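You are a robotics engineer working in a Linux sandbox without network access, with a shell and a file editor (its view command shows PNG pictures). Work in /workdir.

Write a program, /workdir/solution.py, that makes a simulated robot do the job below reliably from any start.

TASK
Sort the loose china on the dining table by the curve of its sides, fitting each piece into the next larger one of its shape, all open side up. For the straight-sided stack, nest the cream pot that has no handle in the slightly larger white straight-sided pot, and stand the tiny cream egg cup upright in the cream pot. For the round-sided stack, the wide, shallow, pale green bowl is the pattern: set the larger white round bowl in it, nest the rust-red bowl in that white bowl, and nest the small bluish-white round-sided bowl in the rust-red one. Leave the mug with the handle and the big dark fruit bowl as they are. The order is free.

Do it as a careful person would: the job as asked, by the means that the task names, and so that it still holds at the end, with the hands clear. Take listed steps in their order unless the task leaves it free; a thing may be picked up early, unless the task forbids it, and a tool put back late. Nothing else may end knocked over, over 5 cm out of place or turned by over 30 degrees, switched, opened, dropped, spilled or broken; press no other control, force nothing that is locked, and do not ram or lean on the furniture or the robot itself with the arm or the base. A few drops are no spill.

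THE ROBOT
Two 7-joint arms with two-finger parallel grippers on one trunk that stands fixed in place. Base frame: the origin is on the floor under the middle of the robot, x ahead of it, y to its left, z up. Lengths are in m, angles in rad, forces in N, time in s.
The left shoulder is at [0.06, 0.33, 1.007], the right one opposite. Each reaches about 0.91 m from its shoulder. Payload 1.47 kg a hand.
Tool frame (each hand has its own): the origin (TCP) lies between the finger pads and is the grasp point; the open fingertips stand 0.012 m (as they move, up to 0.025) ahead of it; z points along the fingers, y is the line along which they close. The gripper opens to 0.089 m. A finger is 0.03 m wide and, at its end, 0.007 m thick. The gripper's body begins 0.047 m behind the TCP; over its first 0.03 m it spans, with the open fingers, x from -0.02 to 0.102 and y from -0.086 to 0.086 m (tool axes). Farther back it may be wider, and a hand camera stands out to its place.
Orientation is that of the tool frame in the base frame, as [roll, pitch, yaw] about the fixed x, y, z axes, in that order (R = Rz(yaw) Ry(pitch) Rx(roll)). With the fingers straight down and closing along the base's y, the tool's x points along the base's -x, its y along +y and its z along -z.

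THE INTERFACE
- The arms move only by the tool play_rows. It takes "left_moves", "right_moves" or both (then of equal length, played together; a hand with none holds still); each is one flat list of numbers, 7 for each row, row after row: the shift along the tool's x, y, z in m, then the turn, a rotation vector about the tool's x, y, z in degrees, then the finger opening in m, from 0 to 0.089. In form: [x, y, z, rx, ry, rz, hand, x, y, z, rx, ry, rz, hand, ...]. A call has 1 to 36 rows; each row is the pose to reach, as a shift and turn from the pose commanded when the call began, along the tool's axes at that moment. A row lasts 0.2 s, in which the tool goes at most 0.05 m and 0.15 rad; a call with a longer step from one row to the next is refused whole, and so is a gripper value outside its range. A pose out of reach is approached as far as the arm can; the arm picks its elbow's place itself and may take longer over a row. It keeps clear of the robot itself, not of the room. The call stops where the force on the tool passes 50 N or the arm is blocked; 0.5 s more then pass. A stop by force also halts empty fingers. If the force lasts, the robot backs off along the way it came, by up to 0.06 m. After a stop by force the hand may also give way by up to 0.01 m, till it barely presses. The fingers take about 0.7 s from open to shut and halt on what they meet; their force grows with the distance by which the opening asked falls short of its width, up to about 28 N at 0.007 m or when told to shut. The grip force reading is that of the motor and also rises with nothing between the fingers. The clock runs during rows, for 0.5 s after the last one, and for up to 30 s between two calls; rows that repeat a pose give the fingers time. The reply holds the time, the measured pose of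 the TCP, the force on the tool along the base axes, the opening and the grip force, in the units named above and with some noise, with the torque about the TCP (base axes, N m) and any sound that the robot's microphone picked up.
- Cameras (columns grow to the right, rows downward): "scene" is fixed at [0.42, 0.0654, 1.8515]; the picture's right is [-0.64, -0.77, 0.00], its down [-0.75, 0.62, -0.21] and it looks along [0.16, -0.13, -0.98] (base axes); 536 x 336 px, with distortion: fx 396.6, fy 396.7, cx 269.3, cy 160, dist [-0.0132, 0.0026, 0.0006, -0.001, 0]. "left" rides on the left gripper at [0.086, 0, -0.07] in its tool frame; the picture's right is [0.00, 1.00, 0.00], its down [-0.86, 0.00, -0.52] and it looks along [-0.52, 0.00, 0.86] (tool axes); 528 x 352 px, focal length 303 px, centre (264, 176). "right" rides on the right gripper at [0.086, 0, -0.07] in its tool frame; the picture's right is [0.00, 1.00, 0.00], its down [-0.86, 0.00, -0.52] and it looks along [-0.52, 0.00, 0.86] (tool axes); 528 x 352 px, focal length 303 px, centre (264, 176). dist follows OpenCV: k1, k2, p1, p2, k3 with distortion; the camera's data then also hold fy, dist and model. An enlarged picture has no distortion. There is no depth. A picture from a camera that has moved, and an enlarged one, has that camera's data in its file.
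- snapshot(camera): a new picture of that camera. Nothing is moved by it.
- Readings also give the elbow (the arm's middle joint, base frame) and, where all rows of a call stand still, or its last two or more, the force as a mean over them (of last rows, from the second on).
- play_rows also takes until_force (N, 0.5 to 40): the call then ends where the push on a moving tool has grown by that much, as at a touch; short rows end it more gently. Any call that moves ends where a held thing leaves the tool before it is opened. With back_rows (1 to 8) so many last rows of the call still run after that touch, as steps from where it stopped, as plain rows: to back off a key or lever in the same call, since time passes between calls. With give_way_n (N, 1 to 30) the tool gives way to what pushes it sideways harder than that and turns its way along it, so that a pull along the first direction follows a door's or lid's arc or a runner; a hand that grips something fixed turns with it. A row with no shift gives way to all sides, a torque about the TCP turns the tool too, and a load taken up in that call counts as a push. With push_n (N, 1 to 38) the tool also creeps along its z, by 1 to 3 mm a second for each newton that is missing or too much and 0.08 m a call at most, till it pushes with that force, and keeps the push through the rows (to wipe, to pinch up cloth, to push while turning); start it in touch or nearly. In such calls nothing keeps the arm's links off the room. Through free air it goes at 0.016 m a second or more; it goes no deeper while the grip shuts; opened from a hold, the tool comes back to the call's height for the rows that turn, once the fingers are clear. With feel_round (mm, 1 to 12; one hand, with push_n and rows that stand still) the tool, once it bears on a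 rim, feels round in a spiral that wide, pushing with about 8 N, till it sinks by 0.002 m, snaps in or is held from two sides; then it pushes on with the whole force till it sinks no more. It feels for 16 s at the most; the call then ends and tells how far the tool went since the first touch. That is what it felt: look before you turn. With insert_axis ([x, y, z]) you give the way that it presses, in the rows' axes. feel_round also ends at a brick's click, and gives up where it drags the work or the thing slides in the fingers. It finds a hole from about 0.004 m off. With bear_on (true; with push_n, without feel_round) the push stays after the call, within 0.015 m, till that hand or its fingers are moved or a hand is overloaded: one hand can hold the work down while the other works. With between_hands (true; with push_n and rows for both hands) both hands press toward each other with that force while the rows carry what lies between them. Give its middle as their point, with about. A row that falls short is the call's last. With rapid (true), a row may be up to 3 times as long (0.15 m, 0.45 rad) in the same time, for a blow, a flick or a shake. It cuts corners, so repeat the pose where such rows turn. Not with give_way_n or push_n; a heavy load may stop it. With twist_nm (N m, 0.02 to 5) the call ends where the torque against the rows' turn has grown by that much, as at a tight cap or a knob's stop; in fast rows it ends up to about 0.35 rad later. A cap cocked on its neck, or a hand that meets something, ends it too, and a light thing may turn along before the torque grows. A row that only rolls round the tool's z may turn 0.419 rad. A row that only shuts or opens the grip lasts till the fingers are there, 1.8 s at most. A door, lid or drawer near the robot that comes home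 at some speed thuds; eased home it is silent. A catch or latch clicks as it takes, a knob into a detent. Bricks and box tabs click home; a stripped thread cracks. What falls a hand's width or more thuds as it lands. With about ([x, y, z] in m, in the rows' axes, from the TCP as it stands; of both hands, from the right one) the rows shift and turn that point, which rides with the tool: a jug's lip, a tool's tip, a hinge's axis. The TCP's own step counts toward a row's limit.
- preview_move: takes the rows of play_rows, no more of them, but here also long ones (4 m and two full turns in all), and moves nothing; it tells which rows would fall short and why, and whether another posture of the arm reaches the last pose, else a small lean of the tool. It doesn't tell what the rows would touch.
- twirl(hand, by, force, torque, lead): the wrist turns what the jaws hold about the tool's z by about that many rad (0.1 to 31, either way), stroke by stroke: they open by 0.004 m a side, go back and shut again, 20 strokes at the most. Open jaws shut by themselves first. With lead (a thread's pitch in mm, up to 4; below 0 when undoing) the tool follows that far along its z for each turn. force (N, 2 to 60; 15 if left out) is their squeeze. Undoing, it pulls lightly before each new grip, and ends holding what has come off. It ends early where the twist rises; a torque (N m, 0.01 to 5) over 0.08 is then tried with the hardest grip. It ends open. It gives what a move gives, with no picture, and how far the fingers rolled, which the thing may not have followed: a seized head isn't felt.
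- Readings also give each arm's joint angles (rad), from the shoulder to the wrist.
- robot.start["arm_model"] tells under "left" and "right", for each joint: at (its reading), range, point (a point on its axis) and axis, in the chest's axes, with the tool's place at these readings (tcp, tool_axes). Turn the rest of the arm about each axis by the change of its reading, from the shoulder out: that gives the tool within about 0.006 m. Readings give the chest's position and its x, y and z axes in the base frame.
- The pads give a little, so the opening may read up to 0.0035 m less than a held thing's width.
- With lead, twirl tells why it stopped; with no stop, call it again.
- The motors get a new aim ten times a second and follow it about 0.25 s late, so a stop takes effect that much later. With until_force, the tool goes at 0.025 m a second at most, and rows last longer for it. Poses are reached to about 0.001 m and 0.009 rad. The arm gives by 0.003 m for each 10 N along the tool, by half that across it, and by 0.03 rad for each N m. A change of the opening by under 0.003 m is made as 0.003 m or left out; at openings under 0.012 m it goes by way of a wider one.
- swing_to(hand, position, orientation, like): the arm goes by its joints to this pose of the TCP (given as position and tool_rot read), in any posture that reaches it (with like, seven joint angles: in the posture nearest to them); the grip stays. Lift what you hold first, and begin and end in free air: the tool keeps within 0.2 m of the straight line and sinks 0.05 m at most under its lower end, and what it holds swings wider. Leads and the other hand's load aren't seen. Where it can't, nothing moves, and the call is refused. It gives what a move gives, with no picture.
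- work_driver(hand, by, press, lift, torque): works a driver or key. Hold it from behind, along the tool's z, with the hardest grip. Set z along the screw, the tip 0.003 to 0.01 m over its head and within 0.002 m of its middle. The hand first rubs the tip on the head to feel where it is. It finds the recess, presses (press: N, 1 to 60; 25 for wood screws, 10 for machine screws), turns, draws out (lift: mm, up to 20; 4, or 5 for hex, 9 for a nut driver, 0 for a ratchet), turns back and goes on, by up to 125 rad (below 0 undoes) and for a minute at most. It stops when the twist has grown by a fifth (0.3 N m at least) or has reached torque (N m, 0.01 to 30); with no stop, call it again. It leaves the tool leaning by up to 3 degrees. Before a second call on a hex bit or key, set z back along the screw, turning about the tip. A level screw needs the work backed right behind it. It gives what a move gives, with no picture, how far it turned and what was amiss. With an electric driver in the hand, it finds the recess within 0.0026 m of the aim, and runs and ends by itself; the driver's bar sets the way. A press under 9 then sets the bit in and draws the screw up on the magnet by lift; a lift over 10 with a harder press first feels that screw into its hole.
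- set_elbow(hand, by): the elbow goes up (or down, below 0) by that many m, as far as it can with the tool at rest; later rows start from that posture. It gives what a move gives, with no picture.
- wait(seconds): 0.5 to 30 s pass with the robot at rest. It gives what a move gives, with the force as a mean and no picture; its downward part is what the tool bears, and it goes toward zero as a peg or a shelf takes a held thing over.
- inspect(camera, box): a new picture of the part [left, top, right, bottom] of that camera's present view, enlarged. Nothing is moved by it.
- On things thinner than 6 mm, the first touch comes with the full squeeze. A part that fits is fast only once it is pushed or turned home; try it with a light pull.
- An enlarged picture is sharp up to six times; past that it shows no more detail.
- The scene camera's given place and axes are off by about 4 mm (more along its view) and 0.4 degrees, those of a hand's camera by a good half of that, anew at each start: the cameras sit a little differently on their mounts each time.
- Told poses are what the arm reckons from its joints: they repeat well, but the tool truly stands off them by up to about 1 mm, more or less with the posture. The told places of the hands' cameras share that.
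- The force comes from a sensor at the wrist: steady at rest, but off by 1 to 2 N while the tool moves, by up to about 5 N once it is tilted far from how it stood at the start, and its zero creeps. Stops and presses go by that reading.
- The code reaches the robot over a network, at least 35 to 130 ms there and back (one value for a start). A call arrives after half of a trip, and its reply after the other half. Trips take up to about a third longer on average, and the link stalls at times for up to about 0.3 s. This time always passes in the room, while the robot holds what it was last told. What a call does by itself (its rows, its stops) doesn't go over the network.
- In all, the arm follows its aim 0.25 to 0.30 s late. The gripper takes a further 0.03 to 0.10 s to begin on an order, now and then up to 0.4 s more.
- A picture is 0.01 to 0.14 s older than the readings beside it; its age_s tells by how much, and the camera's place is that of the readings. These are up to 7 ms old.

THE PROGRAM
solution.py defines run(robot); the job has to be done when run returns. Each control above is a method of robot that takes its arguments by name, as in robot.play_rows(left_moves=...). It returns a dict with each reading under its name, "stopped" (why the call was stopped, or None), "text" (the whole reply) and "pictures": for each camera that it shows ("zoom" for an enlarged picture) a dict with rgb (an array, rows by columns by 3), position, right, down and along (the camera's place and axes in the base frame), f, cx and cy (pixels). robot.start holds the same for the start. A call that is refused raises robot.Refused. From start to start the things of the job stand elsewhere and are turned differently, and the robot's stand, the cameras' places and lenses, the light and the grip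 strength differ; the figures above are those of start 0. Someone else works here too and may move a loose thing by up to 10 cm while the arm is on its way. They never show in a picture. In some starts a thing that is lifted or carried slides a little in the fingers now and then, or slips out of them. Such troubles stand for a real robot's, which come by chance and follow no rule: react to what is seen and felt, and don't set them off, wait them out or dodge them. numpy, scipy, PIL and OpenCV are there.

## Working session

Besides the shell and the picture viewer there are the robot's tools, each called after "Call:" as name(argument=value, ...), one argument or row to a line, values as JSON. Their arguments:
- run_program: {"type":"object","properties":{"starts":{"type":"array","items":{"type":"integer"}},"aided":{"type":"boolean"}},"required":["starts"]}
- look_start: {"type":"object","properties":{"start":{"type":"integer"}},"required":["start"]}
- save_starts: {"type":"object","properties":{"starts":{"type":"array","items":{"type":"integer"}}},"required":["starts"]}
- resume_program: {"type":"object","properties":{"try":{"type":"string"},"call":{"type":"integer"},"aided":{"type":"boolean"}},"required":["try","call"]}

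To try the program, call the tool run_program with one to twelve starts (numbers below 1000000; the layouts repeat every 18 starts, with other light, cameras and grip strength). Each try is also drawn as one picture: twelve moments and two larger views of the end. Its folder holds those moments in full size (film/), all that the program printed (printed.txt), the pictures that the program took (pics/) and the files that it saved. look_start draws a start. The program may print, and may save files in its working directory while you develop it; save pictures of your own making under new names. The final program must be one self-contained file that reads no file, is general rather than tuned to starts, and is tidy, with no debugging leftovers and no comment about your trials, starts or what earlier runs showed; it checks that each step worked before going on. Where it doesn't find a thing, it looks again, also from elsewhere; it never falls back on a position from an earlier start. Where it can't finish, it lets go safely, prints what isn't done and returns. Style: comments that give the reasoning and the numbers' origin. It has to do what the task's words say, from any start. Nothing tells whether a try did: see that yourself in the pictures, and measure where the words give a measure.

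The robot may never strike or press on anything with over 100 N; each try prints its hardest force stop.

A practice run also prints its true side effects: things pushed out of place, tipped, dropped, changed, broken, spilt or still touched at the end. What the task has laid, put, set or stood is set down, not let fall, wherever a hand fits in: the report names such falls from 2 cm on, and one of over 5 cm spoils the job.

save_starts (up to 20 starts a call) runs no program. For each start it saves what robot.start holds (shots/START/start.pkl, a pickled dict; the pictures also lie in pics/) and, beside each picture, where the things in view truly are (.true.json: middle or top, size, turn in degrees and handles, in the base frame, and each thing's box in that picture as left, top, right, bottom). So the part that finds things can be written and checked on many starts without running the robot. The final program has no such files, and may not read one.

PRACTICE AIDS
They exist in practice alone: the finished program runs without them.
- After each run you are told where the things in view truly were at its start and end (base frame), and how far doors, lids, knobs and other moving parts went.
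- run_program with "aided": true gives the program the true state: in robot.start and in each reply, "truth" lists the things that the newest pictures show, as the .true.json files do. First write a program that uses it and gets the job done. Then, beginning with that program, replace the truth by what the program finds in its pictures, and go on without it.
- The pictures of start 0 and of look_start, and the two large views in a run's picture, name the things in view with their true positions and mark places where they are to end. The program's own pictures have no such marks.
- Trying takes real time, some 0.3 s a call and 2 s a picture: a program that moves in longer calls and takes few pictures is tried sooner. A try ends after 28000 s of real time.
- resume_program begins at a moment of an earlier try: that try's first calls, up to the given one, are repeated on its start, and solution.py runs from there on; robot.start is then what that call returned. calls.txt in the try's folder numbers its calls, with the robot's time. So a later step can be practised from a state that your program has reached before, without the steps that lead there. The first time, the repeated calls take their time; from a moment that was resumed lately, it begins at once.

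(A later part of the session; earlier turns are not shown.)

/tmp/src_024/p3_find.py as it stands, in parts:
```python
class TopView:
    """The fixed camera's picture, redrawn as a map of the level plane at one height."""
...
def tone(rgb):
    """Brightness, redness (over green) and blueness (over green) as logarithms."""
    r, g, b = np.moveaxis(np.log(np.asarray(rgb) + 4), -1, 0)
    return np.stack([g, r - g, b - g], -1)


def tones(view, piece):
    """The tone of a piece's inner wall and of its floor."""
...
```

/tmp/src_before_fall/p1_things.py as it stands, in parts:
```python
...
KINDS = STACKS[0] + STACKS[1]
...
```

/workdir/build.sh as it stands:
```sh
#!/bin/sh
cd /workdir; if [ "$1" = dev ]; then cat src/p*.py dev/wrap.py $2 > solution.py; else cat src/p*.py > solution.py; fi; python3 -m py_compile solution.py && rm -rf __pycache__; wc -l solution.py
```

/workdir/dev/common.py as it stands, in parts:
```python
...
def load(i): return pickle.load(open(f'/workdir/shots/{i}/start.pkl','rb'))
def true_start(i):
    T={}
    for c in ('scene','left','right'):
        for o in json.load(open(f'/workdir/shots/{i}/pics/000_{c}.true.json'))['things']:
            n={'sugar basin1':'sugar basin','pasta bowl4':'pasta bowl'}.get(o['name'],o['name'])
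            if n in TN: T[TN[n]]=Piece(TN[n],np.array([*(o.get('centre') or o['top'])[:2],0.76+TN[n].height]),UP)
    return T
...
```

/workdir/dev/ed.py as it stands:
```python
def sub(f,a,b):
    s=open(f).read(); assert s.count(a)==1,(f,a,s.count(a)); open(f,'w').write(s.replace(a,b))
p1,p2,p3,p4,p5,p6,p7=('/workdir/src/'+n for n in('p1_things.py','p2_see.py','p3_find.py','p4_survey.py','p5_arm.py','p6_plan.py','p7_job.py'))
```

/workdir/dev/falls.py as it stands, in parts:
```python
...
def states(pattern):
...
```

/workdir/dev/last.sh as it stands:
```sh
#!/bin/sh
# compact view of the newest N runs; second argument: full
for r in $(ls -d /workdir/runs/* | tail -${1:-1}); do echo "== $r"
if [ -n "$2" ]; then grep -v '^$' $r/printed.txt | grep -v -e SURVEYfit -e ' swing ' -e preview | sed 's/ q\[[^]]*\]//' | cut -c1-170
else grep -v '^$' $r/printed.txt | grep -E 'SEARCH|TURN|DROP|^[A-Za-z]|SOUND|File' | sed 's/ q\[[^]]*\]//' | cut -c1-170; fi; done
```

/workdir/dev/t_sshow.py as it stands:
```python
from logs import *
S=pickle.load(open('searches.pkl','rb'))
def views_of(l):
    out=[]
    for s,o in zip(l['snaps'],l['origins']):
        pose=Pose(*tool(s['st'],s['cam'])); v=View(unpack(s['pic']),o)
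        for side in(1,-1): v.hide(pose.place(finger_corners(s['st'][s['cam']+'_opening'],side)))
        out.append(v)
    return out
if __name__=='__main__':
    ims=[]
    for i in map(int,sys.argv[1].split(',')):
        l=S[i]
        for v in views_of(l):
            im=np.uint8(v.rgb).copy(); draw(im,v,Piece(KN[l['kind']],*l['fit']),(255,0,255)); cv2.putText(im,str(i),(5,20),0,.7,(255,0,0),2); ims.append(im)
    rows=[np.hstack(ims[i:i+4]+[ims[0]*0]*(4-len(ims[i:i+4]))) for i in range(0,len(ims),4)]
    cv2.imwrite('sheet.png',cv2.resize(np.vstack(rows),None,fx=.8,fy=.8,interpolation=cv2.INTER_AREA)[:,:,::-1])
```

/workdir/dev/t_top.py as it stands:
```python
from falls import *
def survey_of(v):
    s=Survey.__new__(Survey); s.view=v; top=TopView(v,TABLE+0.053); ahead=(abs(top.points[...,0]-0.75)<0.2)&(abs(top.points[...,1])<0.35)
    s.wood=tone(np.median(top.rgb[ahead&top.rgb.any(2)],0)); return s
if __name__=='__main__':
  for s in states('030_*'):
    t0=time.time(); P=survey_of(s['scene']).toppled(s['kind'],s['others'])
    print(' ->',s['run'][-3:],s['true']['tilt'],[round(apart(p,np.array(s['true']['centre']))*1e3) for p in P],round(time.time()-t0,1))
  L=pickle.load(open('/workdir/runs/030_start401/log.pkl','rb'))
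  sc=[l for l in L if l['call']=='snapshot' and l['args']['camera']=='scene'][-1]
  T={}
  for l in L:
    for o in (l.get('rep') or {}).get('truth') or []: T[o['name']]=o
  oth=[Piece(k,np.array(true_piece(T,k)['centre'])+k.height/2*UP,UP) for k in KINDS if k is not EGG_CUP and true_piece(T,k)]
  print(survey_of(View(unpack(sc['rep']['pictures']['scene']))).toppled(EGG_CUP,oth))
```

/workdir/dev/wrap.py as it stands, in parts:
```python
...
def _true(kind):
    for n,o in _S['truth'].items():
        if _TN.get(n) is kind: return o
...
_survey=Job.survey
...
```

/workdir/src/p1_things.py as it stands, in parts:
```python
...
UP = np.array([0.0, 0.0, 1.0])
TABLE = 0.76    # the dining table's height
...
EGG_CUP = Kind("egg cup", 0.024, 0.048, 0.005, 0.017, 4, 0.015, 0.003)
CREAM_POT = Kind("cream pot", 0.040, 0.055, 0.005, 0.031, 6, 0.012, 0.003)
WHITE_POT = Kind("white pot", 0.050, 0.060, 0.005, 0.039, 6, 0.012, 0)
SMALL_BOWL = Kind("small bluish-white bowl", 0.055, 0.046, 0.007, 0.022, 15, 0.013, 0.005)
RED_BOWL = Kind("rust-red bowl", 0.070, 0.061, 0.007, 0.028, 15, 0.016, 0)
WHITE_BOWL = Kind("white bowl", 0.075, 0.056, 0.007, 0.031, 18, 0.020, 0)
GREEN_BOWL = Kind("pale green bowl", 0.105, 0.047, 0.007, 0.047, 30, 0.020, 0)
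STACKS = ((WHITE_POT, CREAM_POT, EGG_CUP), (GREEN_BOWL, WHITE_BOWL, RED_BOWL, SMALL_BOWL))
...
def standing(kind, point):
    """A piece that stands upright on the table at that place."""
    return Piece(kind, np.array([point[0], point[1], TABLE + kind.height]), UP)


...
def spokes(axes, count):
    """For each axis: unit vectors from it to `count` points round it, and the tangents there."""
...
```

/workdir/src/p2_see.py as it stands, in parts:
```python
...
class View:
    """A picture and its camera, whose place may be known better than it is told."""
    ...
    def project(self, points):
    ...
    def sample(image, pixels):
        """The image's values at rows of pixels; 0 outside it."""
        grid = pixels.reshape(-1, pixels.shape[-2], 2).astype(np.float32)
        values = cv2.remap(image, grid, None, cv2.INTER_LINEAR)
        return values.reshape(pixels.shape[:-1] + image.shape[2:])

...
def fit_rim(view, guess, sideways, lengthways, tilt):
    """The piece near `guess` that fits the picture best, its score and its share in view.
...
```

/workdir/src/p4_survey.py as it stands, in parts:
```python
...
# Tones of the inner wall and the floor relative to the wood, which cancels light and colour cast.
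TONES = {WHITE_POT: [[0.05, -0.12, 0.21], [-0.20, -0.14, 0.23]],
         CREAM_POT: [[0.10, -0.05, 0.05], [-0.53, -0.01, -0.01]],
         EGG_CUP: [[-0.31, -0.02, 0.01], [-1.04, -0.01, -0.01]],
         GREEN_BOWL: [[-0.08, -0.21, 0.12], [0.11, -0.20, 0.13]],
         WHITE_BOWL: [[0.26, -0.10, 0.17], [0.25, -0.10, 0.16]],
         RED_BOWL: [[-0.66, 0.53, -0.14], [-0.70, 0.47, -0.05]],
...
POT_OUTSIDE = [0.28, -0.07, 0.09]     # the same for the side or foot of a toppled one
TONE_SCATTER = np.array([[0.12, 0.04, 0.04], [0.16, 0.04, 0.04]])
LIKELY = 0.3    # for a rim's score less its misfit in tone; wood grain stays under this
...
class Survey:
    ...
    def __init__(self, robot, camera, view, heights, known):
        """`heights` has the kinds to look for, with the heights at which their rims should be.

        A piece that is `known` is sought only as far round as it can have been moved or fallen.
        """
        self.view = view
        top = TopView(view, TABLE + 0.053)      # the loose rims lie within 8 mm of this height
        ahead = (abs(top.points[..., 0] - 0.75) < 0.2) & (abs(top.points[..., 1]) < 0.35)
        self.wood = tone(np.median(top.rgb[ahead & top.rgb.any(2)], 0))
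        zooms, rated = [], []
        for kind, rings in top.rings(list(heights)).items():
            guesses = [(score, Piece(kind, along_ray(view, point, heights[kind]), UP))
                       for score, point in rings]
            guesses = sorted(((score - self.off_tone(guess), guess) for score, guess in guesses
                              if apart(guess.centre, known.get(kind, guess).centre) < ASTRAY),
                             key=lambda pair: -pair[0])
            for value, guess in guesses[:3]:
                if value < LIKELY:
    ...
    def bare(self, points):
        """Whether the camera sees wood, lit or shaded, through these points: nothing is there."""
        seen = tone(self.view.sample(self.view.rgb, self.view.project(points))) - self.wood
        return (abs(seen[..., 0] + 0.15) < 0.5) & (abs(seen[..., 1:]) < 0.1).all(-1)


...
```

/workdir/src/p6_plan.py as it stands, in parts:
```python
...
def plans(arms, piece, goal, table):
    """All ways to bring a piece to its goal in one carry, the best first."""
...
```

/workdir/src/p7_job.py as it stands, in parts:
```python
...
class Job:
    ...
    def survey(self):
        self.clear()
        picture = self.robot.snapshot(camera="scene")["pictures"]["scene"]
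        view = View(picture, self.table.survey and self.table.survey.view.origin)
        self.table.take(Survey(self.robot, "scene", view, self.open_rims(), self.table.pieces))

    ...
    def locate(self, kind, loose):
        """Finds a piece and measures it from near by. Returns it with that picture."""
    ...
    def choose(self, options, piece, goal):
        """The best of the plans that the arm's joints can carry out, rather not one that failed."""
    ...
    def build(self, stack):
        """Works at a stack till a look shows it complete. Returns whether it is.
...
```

View /workdir/dev/sheet.png

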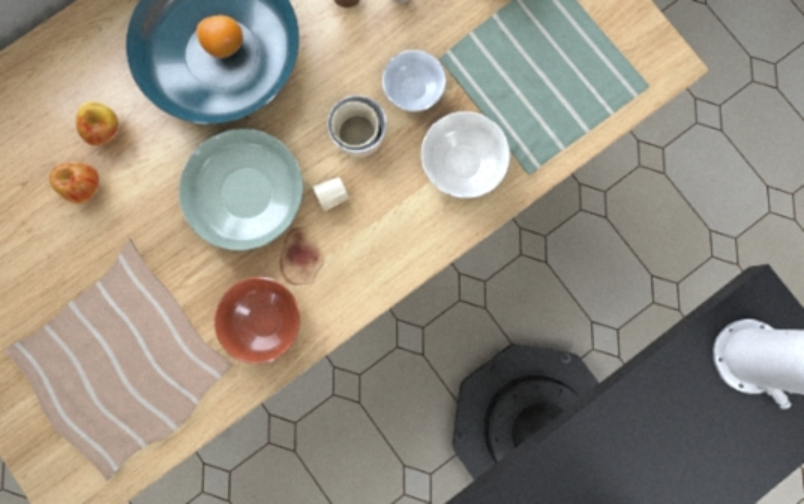

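Call:
resume_program(
  try="030_start401",
  call=87,
  aided=true,
)

```text
start 401: the program ran to its end; ended at 305 s after 106 calls; force stops 0; side effects: none; picture: runs/040_start401/film.png
truly, at the start (base frame, m): sugar pot middle [0.604, -0.084, 0.788], turned 19.0 degrees; sugar basin1 top [0.743, -0.072, 0.765], turned -167.0 degrees; egg cup middle [0.59, 0.035, 0.784], turned -152.0 degrees; counter sugar top [0.604, -0.084, 0.765], turned 19.0 degrees; cereal bowl middle [0.607, -0.228, 0.788], turned -176.0 degrees; pasta bowl4 top [0.81, 0.11, 0.767], turned 90.0 degrees; soup bowl middle [0.562, 0.186, 0.791], turned 176.0 degrees; cereal bowl4 top [0.607, -0.228, 0.767], turned -176.0 degrees; dessert dish middle [0.799, -0.217, 0.783], turned 160.0 degrees; soup bowl3 top [0.562, 0.186, 0.767], turned 176.0 degrees
truly, at the end (base frame, m): sugar pot middle [0.742, -0.076, 0.793], turned -76.0 degrees; egg cup middle [0.744, -0.071, 0.794], turned 176.0 degrees; counter sugar top [0.742, -0.076, 0.77], turned -76.0 degrees; cereal bowl middle [0.607, -0.228, 0.788], turned -176.0 degrees; pasta bowl4 top [0.81, 0.11, 0.767], turned 90.0 degrees; soup bowl middle [0.562, 0.186, 0.791], turned 176.0 degrees; cereal bowl4 top [0.607, -0.228, 0.767], turned -176.0 degrees; dessert dish middle [0.799, -0.217, 0.783], turned 160.0 degrees; soup bowl3 top [0.562, 0.186, 0.767], turned 176.0 degrees; sugar basin middle [0.738, -0.074, 0.79], turned -167.0 degrees; pasta bowl middle [0.81, 0.11, 0.783], turned 90.0 degrees; pepper mill middle [1.01, -0.25, 0.85], turned 90.0 degrees; salt shaker middle [0.95, -0.33, 0.804], turned 90.0 degrees; orange middle [1.059, -0.014, 0.8]; fruit bowl middle [1.05, 0.0, 0.791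], turned 90.0 degrees; napkin middle [0.679, -0.448, 0.761], its own corners [[0.818, -0.585, 0.761], [0.808, -0.31, 0.762], [0.541, -0.311, 0.766], [0.541, -0.589, 0.761]], 99% lying open
8  1. ] true tilt 0
     SURVEYfit #100 small bluish-white bowl at [ 0.799 -0.215  0.807] moved [-1.1 -1.5  1.3] tilt 0.4 score 0.66 seen 1.00 err [0.4 2.  1.3] true tilt 0
   #102 t304.4 play_ r 22r p[0.707, -0.0757, 0.9552] F[0.2, -0.2, 0.5] q[-0.3, 1.1, 1.4, 1.2, -1.2, 1.3, -1.1] op 0.0888 0.1 | [0.744, -0.071, 0.794] tilt 0 z [0.77, 0.818] 
     fit #103 egg cup at [ 0.744 -0.07   0.821] moved [ 0.6 -0.8  1.5] tilt 0.4 score 0.81 seen 1.00 err [0.  1.  2.8] true tilt 0
     fit #103 cream pot at [ 0.742 -0.076  0.821] moved [-1.7 -5.6  1.2] tilt 0.2 score 0.74 seen 1.00 err [0.3 0.4 0.7] true tilt 0
     fit #103 white pot at [ 0.738 -0.073  0.82 ] moved [-3.8  2.3 -0.2] tilt 0.1 score 0.71 seen 1.00 err [ 0.4  0.9 -0.2] true tilt 0
RESULT True
robot t 304.4 calls 103 cpu 39 real 427
```

```bash
/workdir/dev/last.sh 1 full | head -60
```

```text
== /workdir/runs/040_start401
   #11 t121.4 play_ l 17r p[0.6345, 0.0762, 0.9483] F[-0.1, 0.0, 0.2] op 0.0888 0.0 
     fit #12 egg cup at [0.63  0.042 0.808] moved [  1.9 -36.9  -0.3] tilt 0.1 score 0.37 seen 1.00 err [ 12.2 -12.3  -0.3] true tilt 180
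   #14 t125.8 play_ l 14r p[0.5972, 0.099, 0.9428] F[0.0, 0.2, 0.2] op 0.0888 0.0 
     SEARCH #15 egg cup at [0.559 0.13  0.838] moved [-69.7  51.2  29.7] tilt 47.8 score 0.31 err [-59.7  93.6  37.6] true tilt 180 cpu 5
     SEARCH outline #15 egg cup at [0.627 0.042 0.784] tilt 178.4 az 140 score 0.51 err [  8.7 -11.9  -0.3] true tilt 180
   #18 t144.1 play_ r 22r p[0.6999, -0.0708, 0.9557] F[-0.2, -0.2, 0.2] op 0.0888 0.1 
     fit #19 cream pot at [ 0.741 -0.071  0.824] moved [ 5.6 -6.2  2.5] tilt 0.2 score 0.77 seen 1.00 err [-1.5  0.9  3.5] true tilt 0
     fit #19 white pot at [ 0.739 -0.073  0.82 ] moved [-2.4 -2.3 -0.1] tilt 0.1 score 0.69 seen 1.00 
  TURN left cost 9.9 w 0.048 lengthways 0.00 picklean 12 aside 0.000 put h 0 lean 70 -> tilt 98 az -0 at [ 0.64  -0.     0.787]
The left arm turns the toppled egg cup.
   #22 t154.4 play_ l 24r p[0.6209, 0.0253, 0.8835] F[0.1, 0.3, -0.2] op 0.0619 0.0 | [0.618, 0.054, 0.784] tilt 180 z [0, 0] 
   #23 t160.1 play_ l 22r p[0.6247, 0.0385, 0.7969] F[-0.2, 0.3, 0.0] op 0.0619 0.1 | [0.618, 0.054, 0.784] tilt 180 z [0, 0] 
   #24 t161.6 play_ l 1r p[0.6241, 0.038, 0.7974] F[-0.5, 0.7, 2.3] op 0.0444 28.5 | [0.627, 0.043, 0.784] tilt 180 z [0.76, 0.809] 
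   #25 t163.0 play_ l 4r p[0.6114, 0.0343, 0.8125] F[0.1, -0.1, -0.9] op 0.0444 27.6 | [0.614, 0.04, 0.799] tilt 180 z [0.775, 0.824] 
   #26 t168.4 play_ l 24r p[0.6355, 0.0052, 0.83] F[-0.2, 0.0, -0.4] op 0.0437 26.3 | [0.633, 0.007, 0.816] tilt 171 z [0.788, 0.843] 
   #27 t170.8 play_ l 9r p[0.6411, 0.0014, 0.8303] F[-0.3, 0.5, -0.8] op 0.0437 25.7 | [0.639, 0.002, 0.816] tilt 168 z [0.787, 0.844] 
   #28 t173.5 play_ l 11r p[0.6264, -0.0008, 0.8205] F[0.0, 0.5, -0.9] op 0.0437 25.9 | [0.64, -0.001, 0.814] tilt 98 z [0.787, 0.842] 
   #29 t175.9 play_ l 9r p[0.6263, 0.0, 0.7932] F[-0.1, 0.5, 0.3] op 0.0437 25.6 | [0.64, 0.0, 0.787] tilt 98 z [0.76, 0.814] stopped in row 9 (left hand): the force on t
   #30 t177.1 play_ l 1r p[0.6263, 0.0, 0.7932] F[-0.2, 0.6, -0.2] op 0.0616 0.0 | [0.641, -0.004, 0.782] tilt 86 z [0.752, 0.811] 
   #31 t178.9 play_ l 6r p[0.5697, -0.0005, 0.8136] F[0.0, 0.6, 0.1] op 0.0616 0.1 | [0.642, -0.006, 0.782] tilt 87 z [0.751, 0.813] 
   #32 t181.3 play_ l 9r p[0.5452, 0.0157, 0.91] F[0.3, 0.6, 0.2] op 0.0616 0.0 | [0.642, -0.006, 0.782] tilt 87 z [0.751, 0.813] 
   #41 t191.3 play_ l 18r p[0.6128, 0.0259, 0.9432] F[0.3, 0.3, 0.3] op 0.0888 0.0 | [0.642, -0.006, 0.782] tilt 87 z [0.751, 0.813] 
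     fit #42 egg cup at [0.643 0.007 0.81 ] moved [3.  6.9 2. ] tilt 0.3 score 0.30 seen 1.00 err [ 0.8 12.9  4. ] true tilt 87
   #45 t196.9 play_ l 20r p[0.6094, 0.0097, 0.9449] F[0.4, 0.2, -0.2] op 0.0888 0.0 | [0.642, -0.006, 0.782] tilt 87 z [0.751, 0.813] 
     SEARCH #46 egg cup at [ 0.715 -0.054  0.843] moved [ 75.7 -53.8  35.3] tilt 66.9 score 0.47 err [ 90.1 -62.3  51.9] true tilt 87 cpu 5
     SEARCH outline #46 egg cup at [ 0.644 -0.007  0.782] tilt 86.2 az -2 score 0.50 err [ 2.2 -1.  -0.4] true tilt 87
   #49 t217.5 play_ r 22r p[0.7041, -0.0772, 0.9579] F[-0.3, -0.2, 0.5] op 0.0888 0.1 | [0.642, -0.006, 0.782] tilt 87 z [0.751, 0.813] 
     fit #50 cream pot at [ 0.741 -0.071  0.823] moved [-0.6  0.4  2. ] tilt 0.1 score 0.78 seen 1.00 err [-1.2  2.3  2.9] true tilt 0
     fit #50 white pot at [ 0.738 -0.073  0.82 ] moved [-2.5 -1.9 -0. ] tilt 0.0 score 0.71 seen 1.00 err [ 0.2  1.4 -0. ] true tilt 0
  TURN right cost 2.5 w 0.048 lengthways 0.00 picklean 0 aside 0.000 put h 0 lean 70 -> tilt 16 az 0 at [ 0.64  -0.     0.788]
The right arm turns the toppled egg cup.
   #52 t226.9 play_ r 17r p[0.6437, -0.006, 0.8802] F[-0.1, -0.2, 0.2] op 0.0616 0.1 | [0.642, -0.006, 0.782] tilt 87 z [0.751, 0.813] 
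   #53 t231.8 play_ r 22r p[0.644, -0.0061, 0.7958] F[-0.1, 0.0, 0.5] op 0.0616 0.1 | [0.642, -0.006, 0.782] tilt 87 z [0.751, 0.813] 
   #54 t233.3 play_ r 1r p[0.6439, -0.0066, 0.7961] F[0.3, 0.1, 0.5] op 0.0468 27.9 | [0.642, -0.007, 0.782] tilt 87 z [0.751, 0.813] 
   #55 t234.7 play_ r 4r p[0.6318, 0.0008, 0.8109] F[0.0, -0.2, -0.4] op 0.0468 27.7 | [0.629, 0.001, 0.797] tilt 88 z [0.765, 0.828] 
   #56 t240.2 play_ r 24r p[0.6388, 0.0012, 0.8305] F[-0.2, -0.3, -0.4] op 0.0468 27.3 | [0.636, 0.001, 0.816] tilt 87 z [0.785, 0.847] 
   #57 t242.6 play_ r 9r p[0.6404, 0.0001, 0.8296] F[-0.1, -0.2, -0.2] op 0.0468 27.3 | [0.638, 0.0, 0.815] tilt 87 z [0.784, 0.846] 
   #58 t245.6 play_ r 11r p[0.6269, -0.0003, 0.8215] F[-0.5, -0.2, -0.2] op 0.0468 28.0 | [0.64, -0.001, 0.814] tilt 17 z [0.782, 0.846] 
   #59 t247.8 play_ r 9r p[0.6273, -0.0008, 0.7962] F[0.0, -0.1, 0.6] op 0.0468 27.6 | [0.64, -0.001, 0.789] tilt 17 z [0.756, 0.821] stopped in row 9 (right hand): the f
   #60 t248.8 play_ r 1r p[0.6265, -0.0007, 0.7962] F[-0.2, -0.1, 0.6] op 0.0616 0.1 | [0.63, 0.0, 0.784] tilt 0 z [0.76, 0.808] 
   #61 t250.6 play_ r 6r p[0.5698, -0.0002, 0.8169] F[-0.3, -0.4, 0.3] op 0.0616 0.1 | [0.63, 0.0, 0.784] tilt 0 z [0.76, 0.808] 
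   #62 t253.0 play_ r 9r p[0.5471, -0.0145, 0.9101] F[-0.3, -0.1, 0.5] op 0.0616 0.0 | [0.63, 0.0, 0.784] tilt 0 z [0.76, 0.808] 
   #72 t262.4 play_ l 18r p[0.6013, 0.0258, 0.9444] F[0.4, 0.5, 0.1] op 0.0888 0.0 | [0.63, 0.0, 0.784] tilt 0 z [0.76, 0.808] 
     fit #73 egg cup at [ 0.63  -0.001  0.81 ] moved [ 2.  -2.5  0.5] tilt 0.3 score 0.70 seen 1.00 err [ 0.3 -1.2  1.6] true tilt 0
   #76 t270.8 play_ r 22r p[0.7057, -0.0789, 0.9567] F[0.1, -0.3, 0.7] op 0.0888 0.0 | [0.63, 0.0, 0.784] tilt 0 z [0.76, 0.808] 
     fit #77 cream pot at [ 0.741 -0.07   0.824] moved [-2.   2.8  2.4] tilt 0.0 score 0.77 seen 1.00 err [-1.2  2.6  3.2] true tilt 0
     fit #77 white pot at [ 0.738 -0.073  0.82 ] moved [-2.7 -2.3 -0.1] tilt 0.1 score 0.69 seen 1.00 err [ 0.1  1.3 -0.1] true tilt 0
The right arm sets the egg cup in the cream pot.
  PLAN right side -1 slant 10 pick 10 put -9 cost 1.7
   #79 t275.9 play_ r 15r p[0.6314, -0.0269, 0.9051] F[-0.2, -0.1, 0.5] op 0.0244 0.0 | [0.63, 0.0, 0.784] tilt 0 z [0.76, 0.808] 
     fit #80 egg cup at [0.631 0.001 0.81 ] moved [0.5 2.  0.6] tilt 0.3 score 0.66 seen 0.91 err [0.8 0.7 2.2] true tilt 0
   #81 t277.1 play_ r 2r p[0.6305, -0.0203, 0.853] F[0.2, 0.0, 0.6] op 0.0244 0.0 | [0.63, 0.0, 0.784] tilt 0 z [0.76, 0.808] 
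     fit #82 egg cup at [0.631 0.001 0.811] moved [-0.2 -0.2  1.3] tilt 0.5 score 0.53 seen 0.80 err [0.4 0.6 3.4] true tilt 0
   #83 t278.1 play_ r 1r p[0.6307, -0.0213, 0.8461] F[0.2, -0.4, 0.2] op 0.0244 0.1 | [0.63, 0.0, 0.784] tilt 0 z [0.76, 0.808] 
   #84 t280.1 play_ r 7r p[0.6303, -0.0187, 0.8207] F[-0.1, -0.3, 0.3] op 0.0244 0.0 | [0.63, 0.0, 0.784] tilt 0 z [0.76, 0.808] 
   #85 t281.1 play_ r 1r p[0.6301, -0.0187, 0.822] F[0.0, -0.3, 0.4] op 0.0096 27.8 | [0.63, 0.0, 0.784] tilt 1 z [0.76, 0.809] 
   #86 t282.0 play_ r 2r p[0.6298, -0.0189, 0.8392] F[-0.1, -0.4, -0.4] op 0.0092 27.8 | [0.631, 0.001, 0.796] tilt 2 z [0.771, 0.821] 
     fit #87 egg cup at [0.631 0.001 0.822] moved [ 0.3  0.9 -6.4] tilt 1.5 score 0.56 seen 0.64 err [-0.1  0.9  2.2] true tilt 2
   #88 t284.7 play_ r 9r p[0.7336, -0.0887, 0.911] F[-0.4, 0.1, -0.2] op 0.0092 28.3 | [0.741, -0.071, 0.867] tilt 1 z [0.842, 0.892] 
```

```bash
cd /workdir/dev; cat > /tmp/t.py <<'E'
import sys; sys.path.insert(0,'/workdir/dev')
from falls import *
from t_top import survey_of
s=states('030_start407')[0]; v=s['scene']; print(v.origin)
top=TopView(v,TABLE+0.053); ahead=(abs(top.points[...,0]-0.75)<0.2)&(abs(top.points[...,1])<0.35)
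print(np.median(top.rgb[ahead],0), top.rgb[140,380], tone(top.rgb[140,380]))
S=survey_of(v); b=S.bare(top.points)
im=np.uint8(top.rgb[:,:,::-1]).copy(); im[~ahead]//=2
cv2.imwrite('sheet.png',np.vstack([im,np.uint8(b[...,None]*np.ones(3)*255)]))
for i in STARTS:
    v=View(load(i)['pictures']['scene']); S=survey_of(v); top=TopView(v,TABLE+0.053); print(i,np.round(S.wood,2),round(S.bare(top.points)[ahead].mean(),2),end=' | ')
E
python3 /tmp/t.py
```

```text
[0.47015376 0.11675466 1.8212    ]
[178.19482 172.27539 155.28223] [230.0293  210.08984 172.06348] [ 5.366396    0.08905029 -0.1955514 ]
0 [ 5.21  0.13 -0.18] 0.56 | 1 [ 5.09  0.14 -0.18] 0.56 | 2 [ 5.35  0.13 -0.2 ] 0.49 | 3 [ 5.2   0.13 -0.2 ] 0.52 | 4 [ 5.29  0.11 -0.17] 0.48 | 5 [ 5.08  0.12 -0.18] 0.55 | 6 [ 5.08  0.15 -0.2 ] 0.54 | 7 [ 5.29  0.11 -0.15] 0.54 | 8 [ 5.21  0.15 -0.2 ] 0.66 | 9 [ 5.12  0.13 -0.22] 0.47 | 10 [ 5.09  0.11 -0.18] 0.48 | 11 [ 5.15  0.07 -0.14] 0.26 | 12 [ 5.11  0.16 -0.22] 0.55 | 13 [ 5.19  0.12 -0.18] 0.49 | 14 [ 5.13  0.11 -0.17] 0.48 | 15 [ 5.17  0.1  -0.17] 0.44 | 16 [ 5.08  0.19 -0.26] 0.53 | 17 [ 5.18  0.14 -0.23] 0.6 | 100 [ 5.04  0.1  -0.16] 0.47 | 101 [ 5.09  0.13 -0.18] 0.41 | 102 [ 5.14  0.16 -0.22] 0.62 | 103 [ 5.11  0.14 -0.17] 0.56 | 104 [ 5.13  0.2  -0.22] 0.57 | 105 [ 5.16  0.09 -0.17] 0.34 | 106 [ 5.23  0.18 -0.22] 0.54 | 107 [ 5.2   0.14 -0.15] 0.59 | 108 [ 5.1   0.1  -0.18] 0.53 | 109 [ 5.11  0.13 -0.21] 0.67 | 110 [ 5.14  0.1  -0.17] 0.55 | 111 [ 5.11  0.06 -0.13] 0.52 | 112 [ 5.1   0.14 -0.21] 0.5 | 113 [ 5.03  0.12 -0.2 ] 0.43 | 114 [ 5.13  0.11 -0.17] 0.59 | 115 [ 5.12  0.11 -0.16] 0.57 | 116 [ 5.18  0.14 -0.19] 0.63 | 117 [ 5.04  0.14 -0.19] 0.43 | 118 [ 5.17  0.16 -0.21] 0.55 | 119 [ 5.1   0.09 -0.19] 0.32 | 120 [ 5.18  0.1  -0.17] 0.6 | 121 [ 5.11  0.13 -0.16]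 0.56 | 122 [ 5.11  0.14 -0.18] 0.44 | 123 [ 5.25  0.15 -0.21] 0.45 | 124 [ 5.17  0.11 -0.2 ] 0.56 | 125 [ 5.05  0.16 -0.24] 0.61 | 126 [ 5.36  0.15 -0.2 ] 0.46 | 127 [ 5.09  0.17 -0.19] 0.64 | 128 [ 5.12  0.08 -0.16] 0.54 | 129 [ 5.11  0.15 -0.2 ] 0.57 | 130 [ 5.12  0.12 -0.17] 0.4 | 131 [ 5.15  0.13 -0.2 ] 0.49 | 132 [ 5.19  0.13 -0.19] 0.57 | 133 [ 5.14  0.15 -0.19] 0.52 | 134 [ 5.1   0.16 -0.21] 0.58 | 135 [ 5.15  0.11 -0.2 ] 0.56 | 136 [ 5.07  0.09 -0.15] 0.52 | 137 [ 5.22  0.08 -0.18] 0.38 | 138 [ 5.16  0.12 -0.2 ] 0.63 | 139 [ 4.95 -0.02 -0.13] 0.44 | 
```

View /workdir/dev/sheet.png

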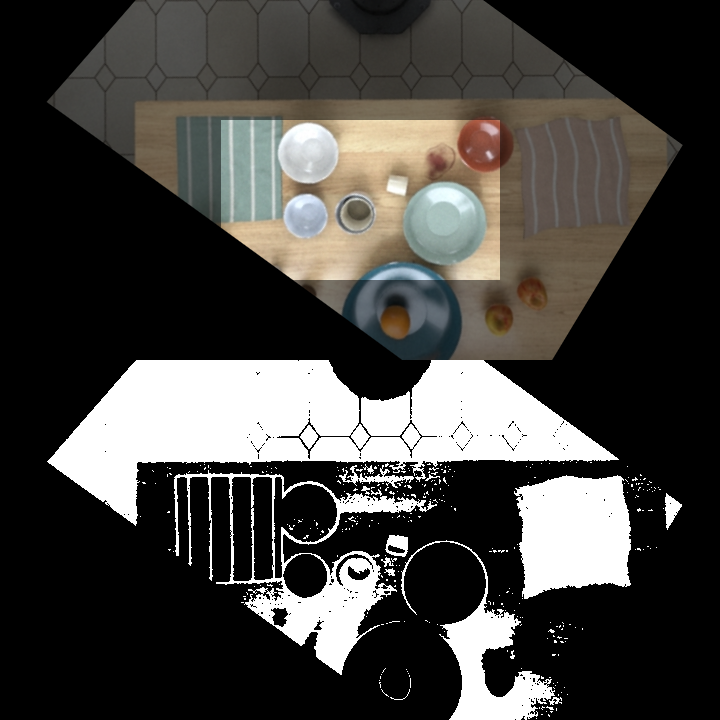

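```bash
cd /workdir/dev; cat t_tone.py; echo ------; cat t_scene2.py; echo ------; cat t_s2.py; echo -----; cat t_clut.py
```

```text
from falls import *
for s in states('030_*'):
    if s['true']['tilt']<40: continue
    v=s['scene']; top=TopView(v,TABLE+0.053); ahead=(abs(top.points[...,0]-0.75)<0.2)&(abs(top.points[...,1])<0.35)
    wood=tone(np.median(top.rgb[ahead&top.rgb.any(2)],0))
    P=np.array(s['true']['centre'])+0.008*spokes(UP,8)[0]
    print(s['run'][-3:],np.round(tone(np.median(v.sample(v.rgb,v.project(P)),0))-wood,2),np.round(wood,2))
------
from common import *
out=pickle.load(open('cands.pkl','rb'))
tol=np.array([0.09,0.04,0.04,0.16,0.04,0.04])
for k in KINDS:
    tr=[o for o in out if o['k']==k.name and o['d']<0.025 and o['sc']>0.45]; m=np.mean([o['tone'] for o in tr],0)
    for o in out:
        if o['k']==k.name: o['chi']=np.linalg.norm((o['tone']-m)/tol); o['v']=o['sc']-0.04*o['chi']
    fa=sorted([o for o in out if o['k']==k.name and o['d']>0.025],key=lambda o:-o['v'])
    print(k.name,'true chi max',round(max(o['chi'] for o in tr),1),'v min',round(min(o['v'] for o in tr),2))
    print('   false',[(o['i'],o['on'],round(o['sc'],2),round(o['chi'],1),round(o['v'],2)) for o in fa[:4]])
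------
from t_sshow import *
from multiprocessing import Pool
def one(i):
    l=S[i]; k=KN[l['kind']]; others=[Piece(KN[n],c,a) for n,c,a in l['others']]; V=views_of(l)
    p,s=search_rim(V,Piece(k,*l['guess']),others); ims=[]
    for v in V:
        im=np.uint8(v.rgb).copy(); draw(im,v,p,(255,0,255)); cv2.putText(im,f'{i} {s:.2f}',(5,20),0,.7,(255,0,0),2); ims.append(im)
    return ims
with Pool(2) as P: ims=sum(P.map(one,eval(sys.argv[1])),[])
rows=[np.hstack(ims[i:i+4]+[ims[0]*0]*(4-len(ims[i:i+4]))) for i in range(0,len(ims),4)]
cv2.imwrite('sheet.png',cv2.resize(np.vstack(rows),None,fx=.7,fy=.7,interpolation=cv2.INTER_AREA)[:,:,::-1])
-----
from common import *
import collections
D=collections.defaultdict(list)
for i in range(18):
    for o in json.load(open(f'/workdir/shots/{i}/pics/000_scene.true.json'))['things']:
        D[o['name']].append(o)
for n,L in D.items():
    o=L[0]; print(n,len(L),{k:v for k,v in o.items() if k not in('name','box')})
```

```bash
cd /workdir/dev; cat > t_wood.py <<'E'
from falls import *
def woods(v):
    top=TopView(v,TABLE+0.053); ahead=(abs(top.points[...,0]-0.75)<0.2)&(abs(top.points[...,1])<0.35)
    px=top.rgb[ahead&top.rgb.any(2)]; t=tone(px)
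    warm=t[:,2]<np.median(t[:,2])
    return tone(np.median(px,0)),np.median(t[warm],0),top,ahead
if __name__=='__main__':
  D={k:[] for k in KINDS}; W=[]
  for i in STARTS:
    v=View(load(i)['pictures']['scene']); old,new,top,ahead=woods(v); W.append(np.r_[old,new])
    for k,p in true_start(i).items():
        q,sc,seen=fit_rim(v,p,0.007,0.001,0.5)
        if sc>0.33 and seen>0.95: t=tones(v,q); D[k].append([t-old,t-new])
  print('wood old/new mean',np.round(np.mean(W,0),3),'sd',np.round(np.std(W,0),3))
  for k in KINDS:
    a=np.array(D[k]); m=np.median(a,0); sd=1.48*np.median(abs(a-m),0); mx=np.percentile(abs(a-m),95,axis=0)
    print(k.name,len(a)); print('  now ',np.ravel(TONES[k]))
    for j,n in enumerate(('old','new')): print('  ',n,np.round(m[j].ravel(),2),'sd',np.round(sd[j].ravel(),3),'95%',np.round(mx[j].ravel(),2))
  R=[]
  for s in states('030_*'):
    if s['true']['tilt']<40: continue
    v=s['scene']; old,new,_,_=woods(v); P=np.array(s['true']['centre'])+0.008*spokes(UP,8)[0]; t=tone(np.median(v.sample(v.rgb,v.project(P)),0)); R.append(np.r_[t-old,t-new])
  print(np.round(R,2),np.round(np.median(R,0),2))
E
python3 t_wood.py
```

```text
wood old/new mean [ 5.142  0.125 -0.187  5.139  0.182 -0.258] sd [0.073 0.034 0.026 0.075 0.03  0.024]
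white pot 58
  now  [ 0.05 -0.12  0.21 -0.2  -0.14  0.23]
   old [ 0.03 -0.14  0.22 -0.16 -0.15  0.24] sd [0.173 0.01  0.016 0.078 0.01  0.01 ] 95% [0.27 0.03 0.04 0.19 0.03 0.03]
   new [ 0.03 -0.19  0.3  -0.15 -0.2   0.31] sd [0.165 0.011 0.016 0.064 0.007 0.007] 95% [0.25 0.03 0.03 0.19 0.02 0.02]
cream pot 58
  now  [ 0.1  -0.05  0.05 -0.53 -0.01 -0.01]
   old [ 0.15 -0.06  0.06 -0.52 -0.02 -0.  ] sd [0.102 0.016 0.018 0.041 0.009 0.011] 95% [0.22 0.04 0.03 0.11 0.03 0.03]
   new [ 0.16 -0.11  0.13 -0.51 -0.08  0.07] sd [0.097 0.008 0.011 0.036 0.008 0.009] 95% [0.23 0.03 0.02 0.1  0.01 0.02]
egg cup 58
  now  [-0.31 -0.02  0.01 -1.04 -0.01 -0.01]
   old [-0.29 -0.03  0.02 -1.02 -0.02  0.  ] sd [0.076 0.016 0.022 0.071 0.013 0.028] 95% [0.17 0.03 0.04 0.28 0.03 0.06]
   new [-0.29 -0.09  0.09 -1.01 -0.08  0.07] sd [0.079 0.01  0.019 0.072 0.01  0.022] 95% [0.17 0.02 0.04 0.28 0.03 0.06]
pale green bowl 51
  now  [-0.08 -0.21  0.12  0.11 -0.2   0.13]
   old [-0.1  -0.22  0.13  0.12 -0.21  0.13] sd [0.072 0.009 0.013 0.014 0.007 0.011] 95% [0.19 0.03 0.02 0.03 0.03 0.02]
   new [-0.09 -0.27  0.2   0.12 -0.26  0.2 ] sd [0.069 0.005 0.006 0.017 0.006 0.004] 95% [0.17 0.01 0.02 0.04 0.01 0.01]
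white bowl 58
  now  [ 0.26 -0.1   0.17  0.25 -0.1   0.16]
   old [ 0.28 -0.11  0.18  0.26 -0.1   0.17] sd [0.09  0.015 0.013 0.029 0.007 0.011] 95% [0.13 0.03 0.02 0.06 0.03 0.02]
   new [ 0.29 -0.16  0.25  0.27 -0.16  0.24] sd [0.079 0.008 0.007 0.032 0.003 0.005] 95% [0.12 0.02 0.02 0.05 0.01 0.02]
rust-red bowl 58
  now  [-0.66  0.53 -0.14 -0.7   0.47 -0.05]
   old [-0.63  0.52 -0.13 -0.7   0.46 -0.05] sd [0.09  0.026 0.026 0.037 0.016 0.018] 95% [0.22 0.05 0.04 0.07 0.03 0.04]
   new [-0.61  0.46 -0.06 -0.69  0.4   0.02] sd [0.077 0.021 0.014 0.027 0.012 0.011] 95% [0.22 0.04 0.04 0.06 0.03 0.03]
small bluish-white bowl 58
  now  [ 0.11 -0.14  0.23  0.13 -0.14  0.23]
   old [ 0.09 -0.14  0.24  0.14 -0.15  0.24] sd [0.07  0.01  0.01  0.027 0.007 0.011] 95% [0.18 0.03 0.02 0.06 0.03 0.02]
   new [ 0.1  -0.2   0.31  0.13 -0.2   0.31] sd [0.071 0.007 0.01  0.023 0.006 0.007] 95% [0.16 0.01 0.02 0.08 0.01 0.01]
[[ 0.33 -0.07  0.09  0.34 -0.14  0.16]
 [ 0.24 -0.07  0.08  0.26 -0.13  0.15]
 [ 0.24 -0.08  0.08  0.24 -0.13  0.15]
 [ 0.29 -0.1   0.16  0.3  -0.15  0.22]
 [ 0.25 -0.08  0.08  0.26 -0.14  0.15]
 [ 0.29 -0.04  0.05  0.29 -0.12  0.16]
 [ 0.32 -0.1   0.13  0.31 -0.15  0.18]
 [ 0.32 -0.08  0.11  0.34 -0.14  0.17]
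 [ 0.3  -0.06  0.1   0.34 -0.13  0.16]
 [ 0.23 -0.04  0.05  0.22 -0.12  0.15]] [ 0.29 -0.07  0.09  0.3  -0.13  0.16]
```

```bash
cd /workdir; python3 - <<'E'
exec(open('/workdir/dev/ed.py').read())
s=open(p4).read(); a=s.index("TONES = {"); b=s.index("TONE_SCATTER =")
s=s[:a]+'''TONES = {WHITE_POT: [[0.04, -0.19, 0.30], [-0.17, -0.20, 0.31]],
         CREAM_POT: [[0.14, -0.11, 0.13], [-0.52, -0.08, 0.07]],
         EGG_CUP: [[-0.30, -0.09, 0.09], [-1.02, -0.08, 0.07]],
         GREEN_BOWL: [[-0.09, -0.27, 0.20], [0.12, -0.26, 0.20]],
         WHITE_BOWL: [[0.28, -0.16, 0.25], [0.26, -0.16, 0.24]],
         RED_BOWL: [[-0.63, 0.46, -0.06], [-0.69, 0.40, 0.02]],
         SMALL_BOWL: [[0.10, -0.20, 0.31], [0.13, -0.20, 0.31]]}
POT_OUTSIDE = [0.30, -0.13, 0.16]     # the same for the side or foot of a toppled one
'''+s[b:]
open(p4,'w').write(s)
sub(p4,'''        self.wood = tone(np.median(top.rgb[ahead & top.rgb.any(2)], 0))
''','''        seen = tone(top.rgb[ahead & top.rgb.any(2)])
        # China and napkins cover up to half of that, and nearly all of them are bluer than wood.
        self.wood = np.median(seen[seen[:, 2] <= np.median(seen[:, 2])], 0)
''')
sub('/workdir/dev/t_top.py',"s.wood=tone(np.median(top.rgb[ahead&top.rgb.any(2)],0)); return s","t=tone(top.rgb[ahead&top.rgb.any(2)]); s.wood=np.median(t[t[:,2]<=np.median(t[:,2])],0); return s")
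E
cd dev; cat > /tmp/t.py <<'E'
import sys; sys.path.insert(0,'/workdir/dev')
from falls import *
from t_top import survey_of
V=[states('030_start407')[0]['scene']]+[View(load(i)['pictures']['scene']) for i in (11,105,119,139,0,8,16,126)]
ims=[]
for v in V:
    S=survey_of(v); top=TopView(v,TABLE+0.053); b=S.bare(top.points); im=np.uint8(top.rgb[:,:,::-1]).copy()
    im[b]=0.5*im[b]+[0,110,0]; ims.append(im[60:320,130:590])
cv2.imwrite('sheet.png',np.vstack([np.hstack(ims[i:i+3]) for i in (0,3,6)]))
E
python3 /tmp/t.py; python3 t_top.py
```

```text
 -> 400 11 [] 5.1
 -> 402 85 [3] 5.2
 -> 403 87 [6] 5.1
 -> 404 85 [7] 5.0
 -> 405 48 [30] 5.1
 -> 406 87 [6] 5.3
 -> 407 87 [1] 5.1
 -> 408 87 [4] 5.3
 -> 409 87 [3] 5.3
 -> 410 87 [5] 5.1
 -> 411 86 [0] 5.2
[array([0.622, 0.05 , 0.784])]
```

View /workdir/dev/sheet.png

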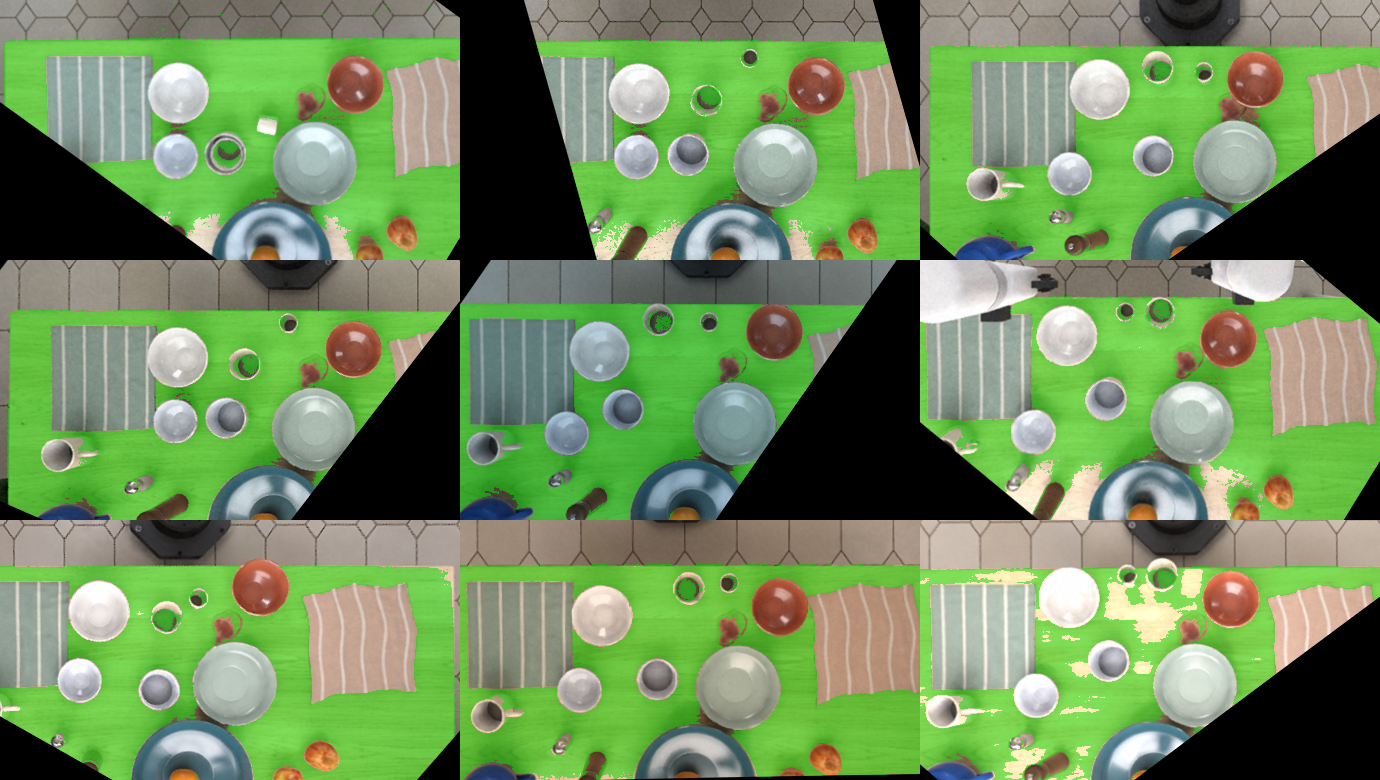

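```bash
cd /workdir; python3 - <<'E'
exec(open('/workdir/dev/ed.py').read())
sub(p4,'''        seen = tone(self.view.sample(self.view.rgb, self.view.project(points))) - self.wood
''','''        rgb = self.view.sample(self.view.rgb, self.view.project(points))
        seen = tone(rgb) - self.wood
        seen[..., 1] *= rgb[..., 0] < 245       # overexposed wood loses its redness
''')
E
cat > dev/loop.py <<'E'
_VICTIM=lambda: EGG_CUP if _rng.random()<0.7 else CREAM_POT
_NDROP=3
ROUNDS=24
_transfer=Job.transfer
def _transfer2(self,plan,piece,goal,host):
    try: return _transfer(self,plan,piece,goal,host)
    except Trouble:
        k=_S.pop('dropped',None)
        if k and _true(k)['tilt']<8 and _true(k)['centre'][2]>0.79 and _CNT[k]<_NDROP:
            # in place: take it out again
            self.survey(); p,_=self.locate(k,loose=False)
            spot=standing(k,piece.centre); pl=self.choose(plans(self.arms,p,spot,self.table),p,spot)
            _transfer(self,pl,p,spot,None)
        raise
Job.transfer=_transfer2
_call_limit=2000
def _survey2(self):
    if _S['n']>900: raise RuntimeError('dev limit')
    return _survey(self)
Job.survey=_survey2
def _go(robot):
    print('RESULT',Job(robot).build(STACKS[0]))
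_run=_go
E
cat dev/drop2.py dev/loop.py > /tmp/h.py; ./build.sh dev /tmp/h.py; cd dev; python3 /tmp/t.py
```

```text
1699 solution.py
```

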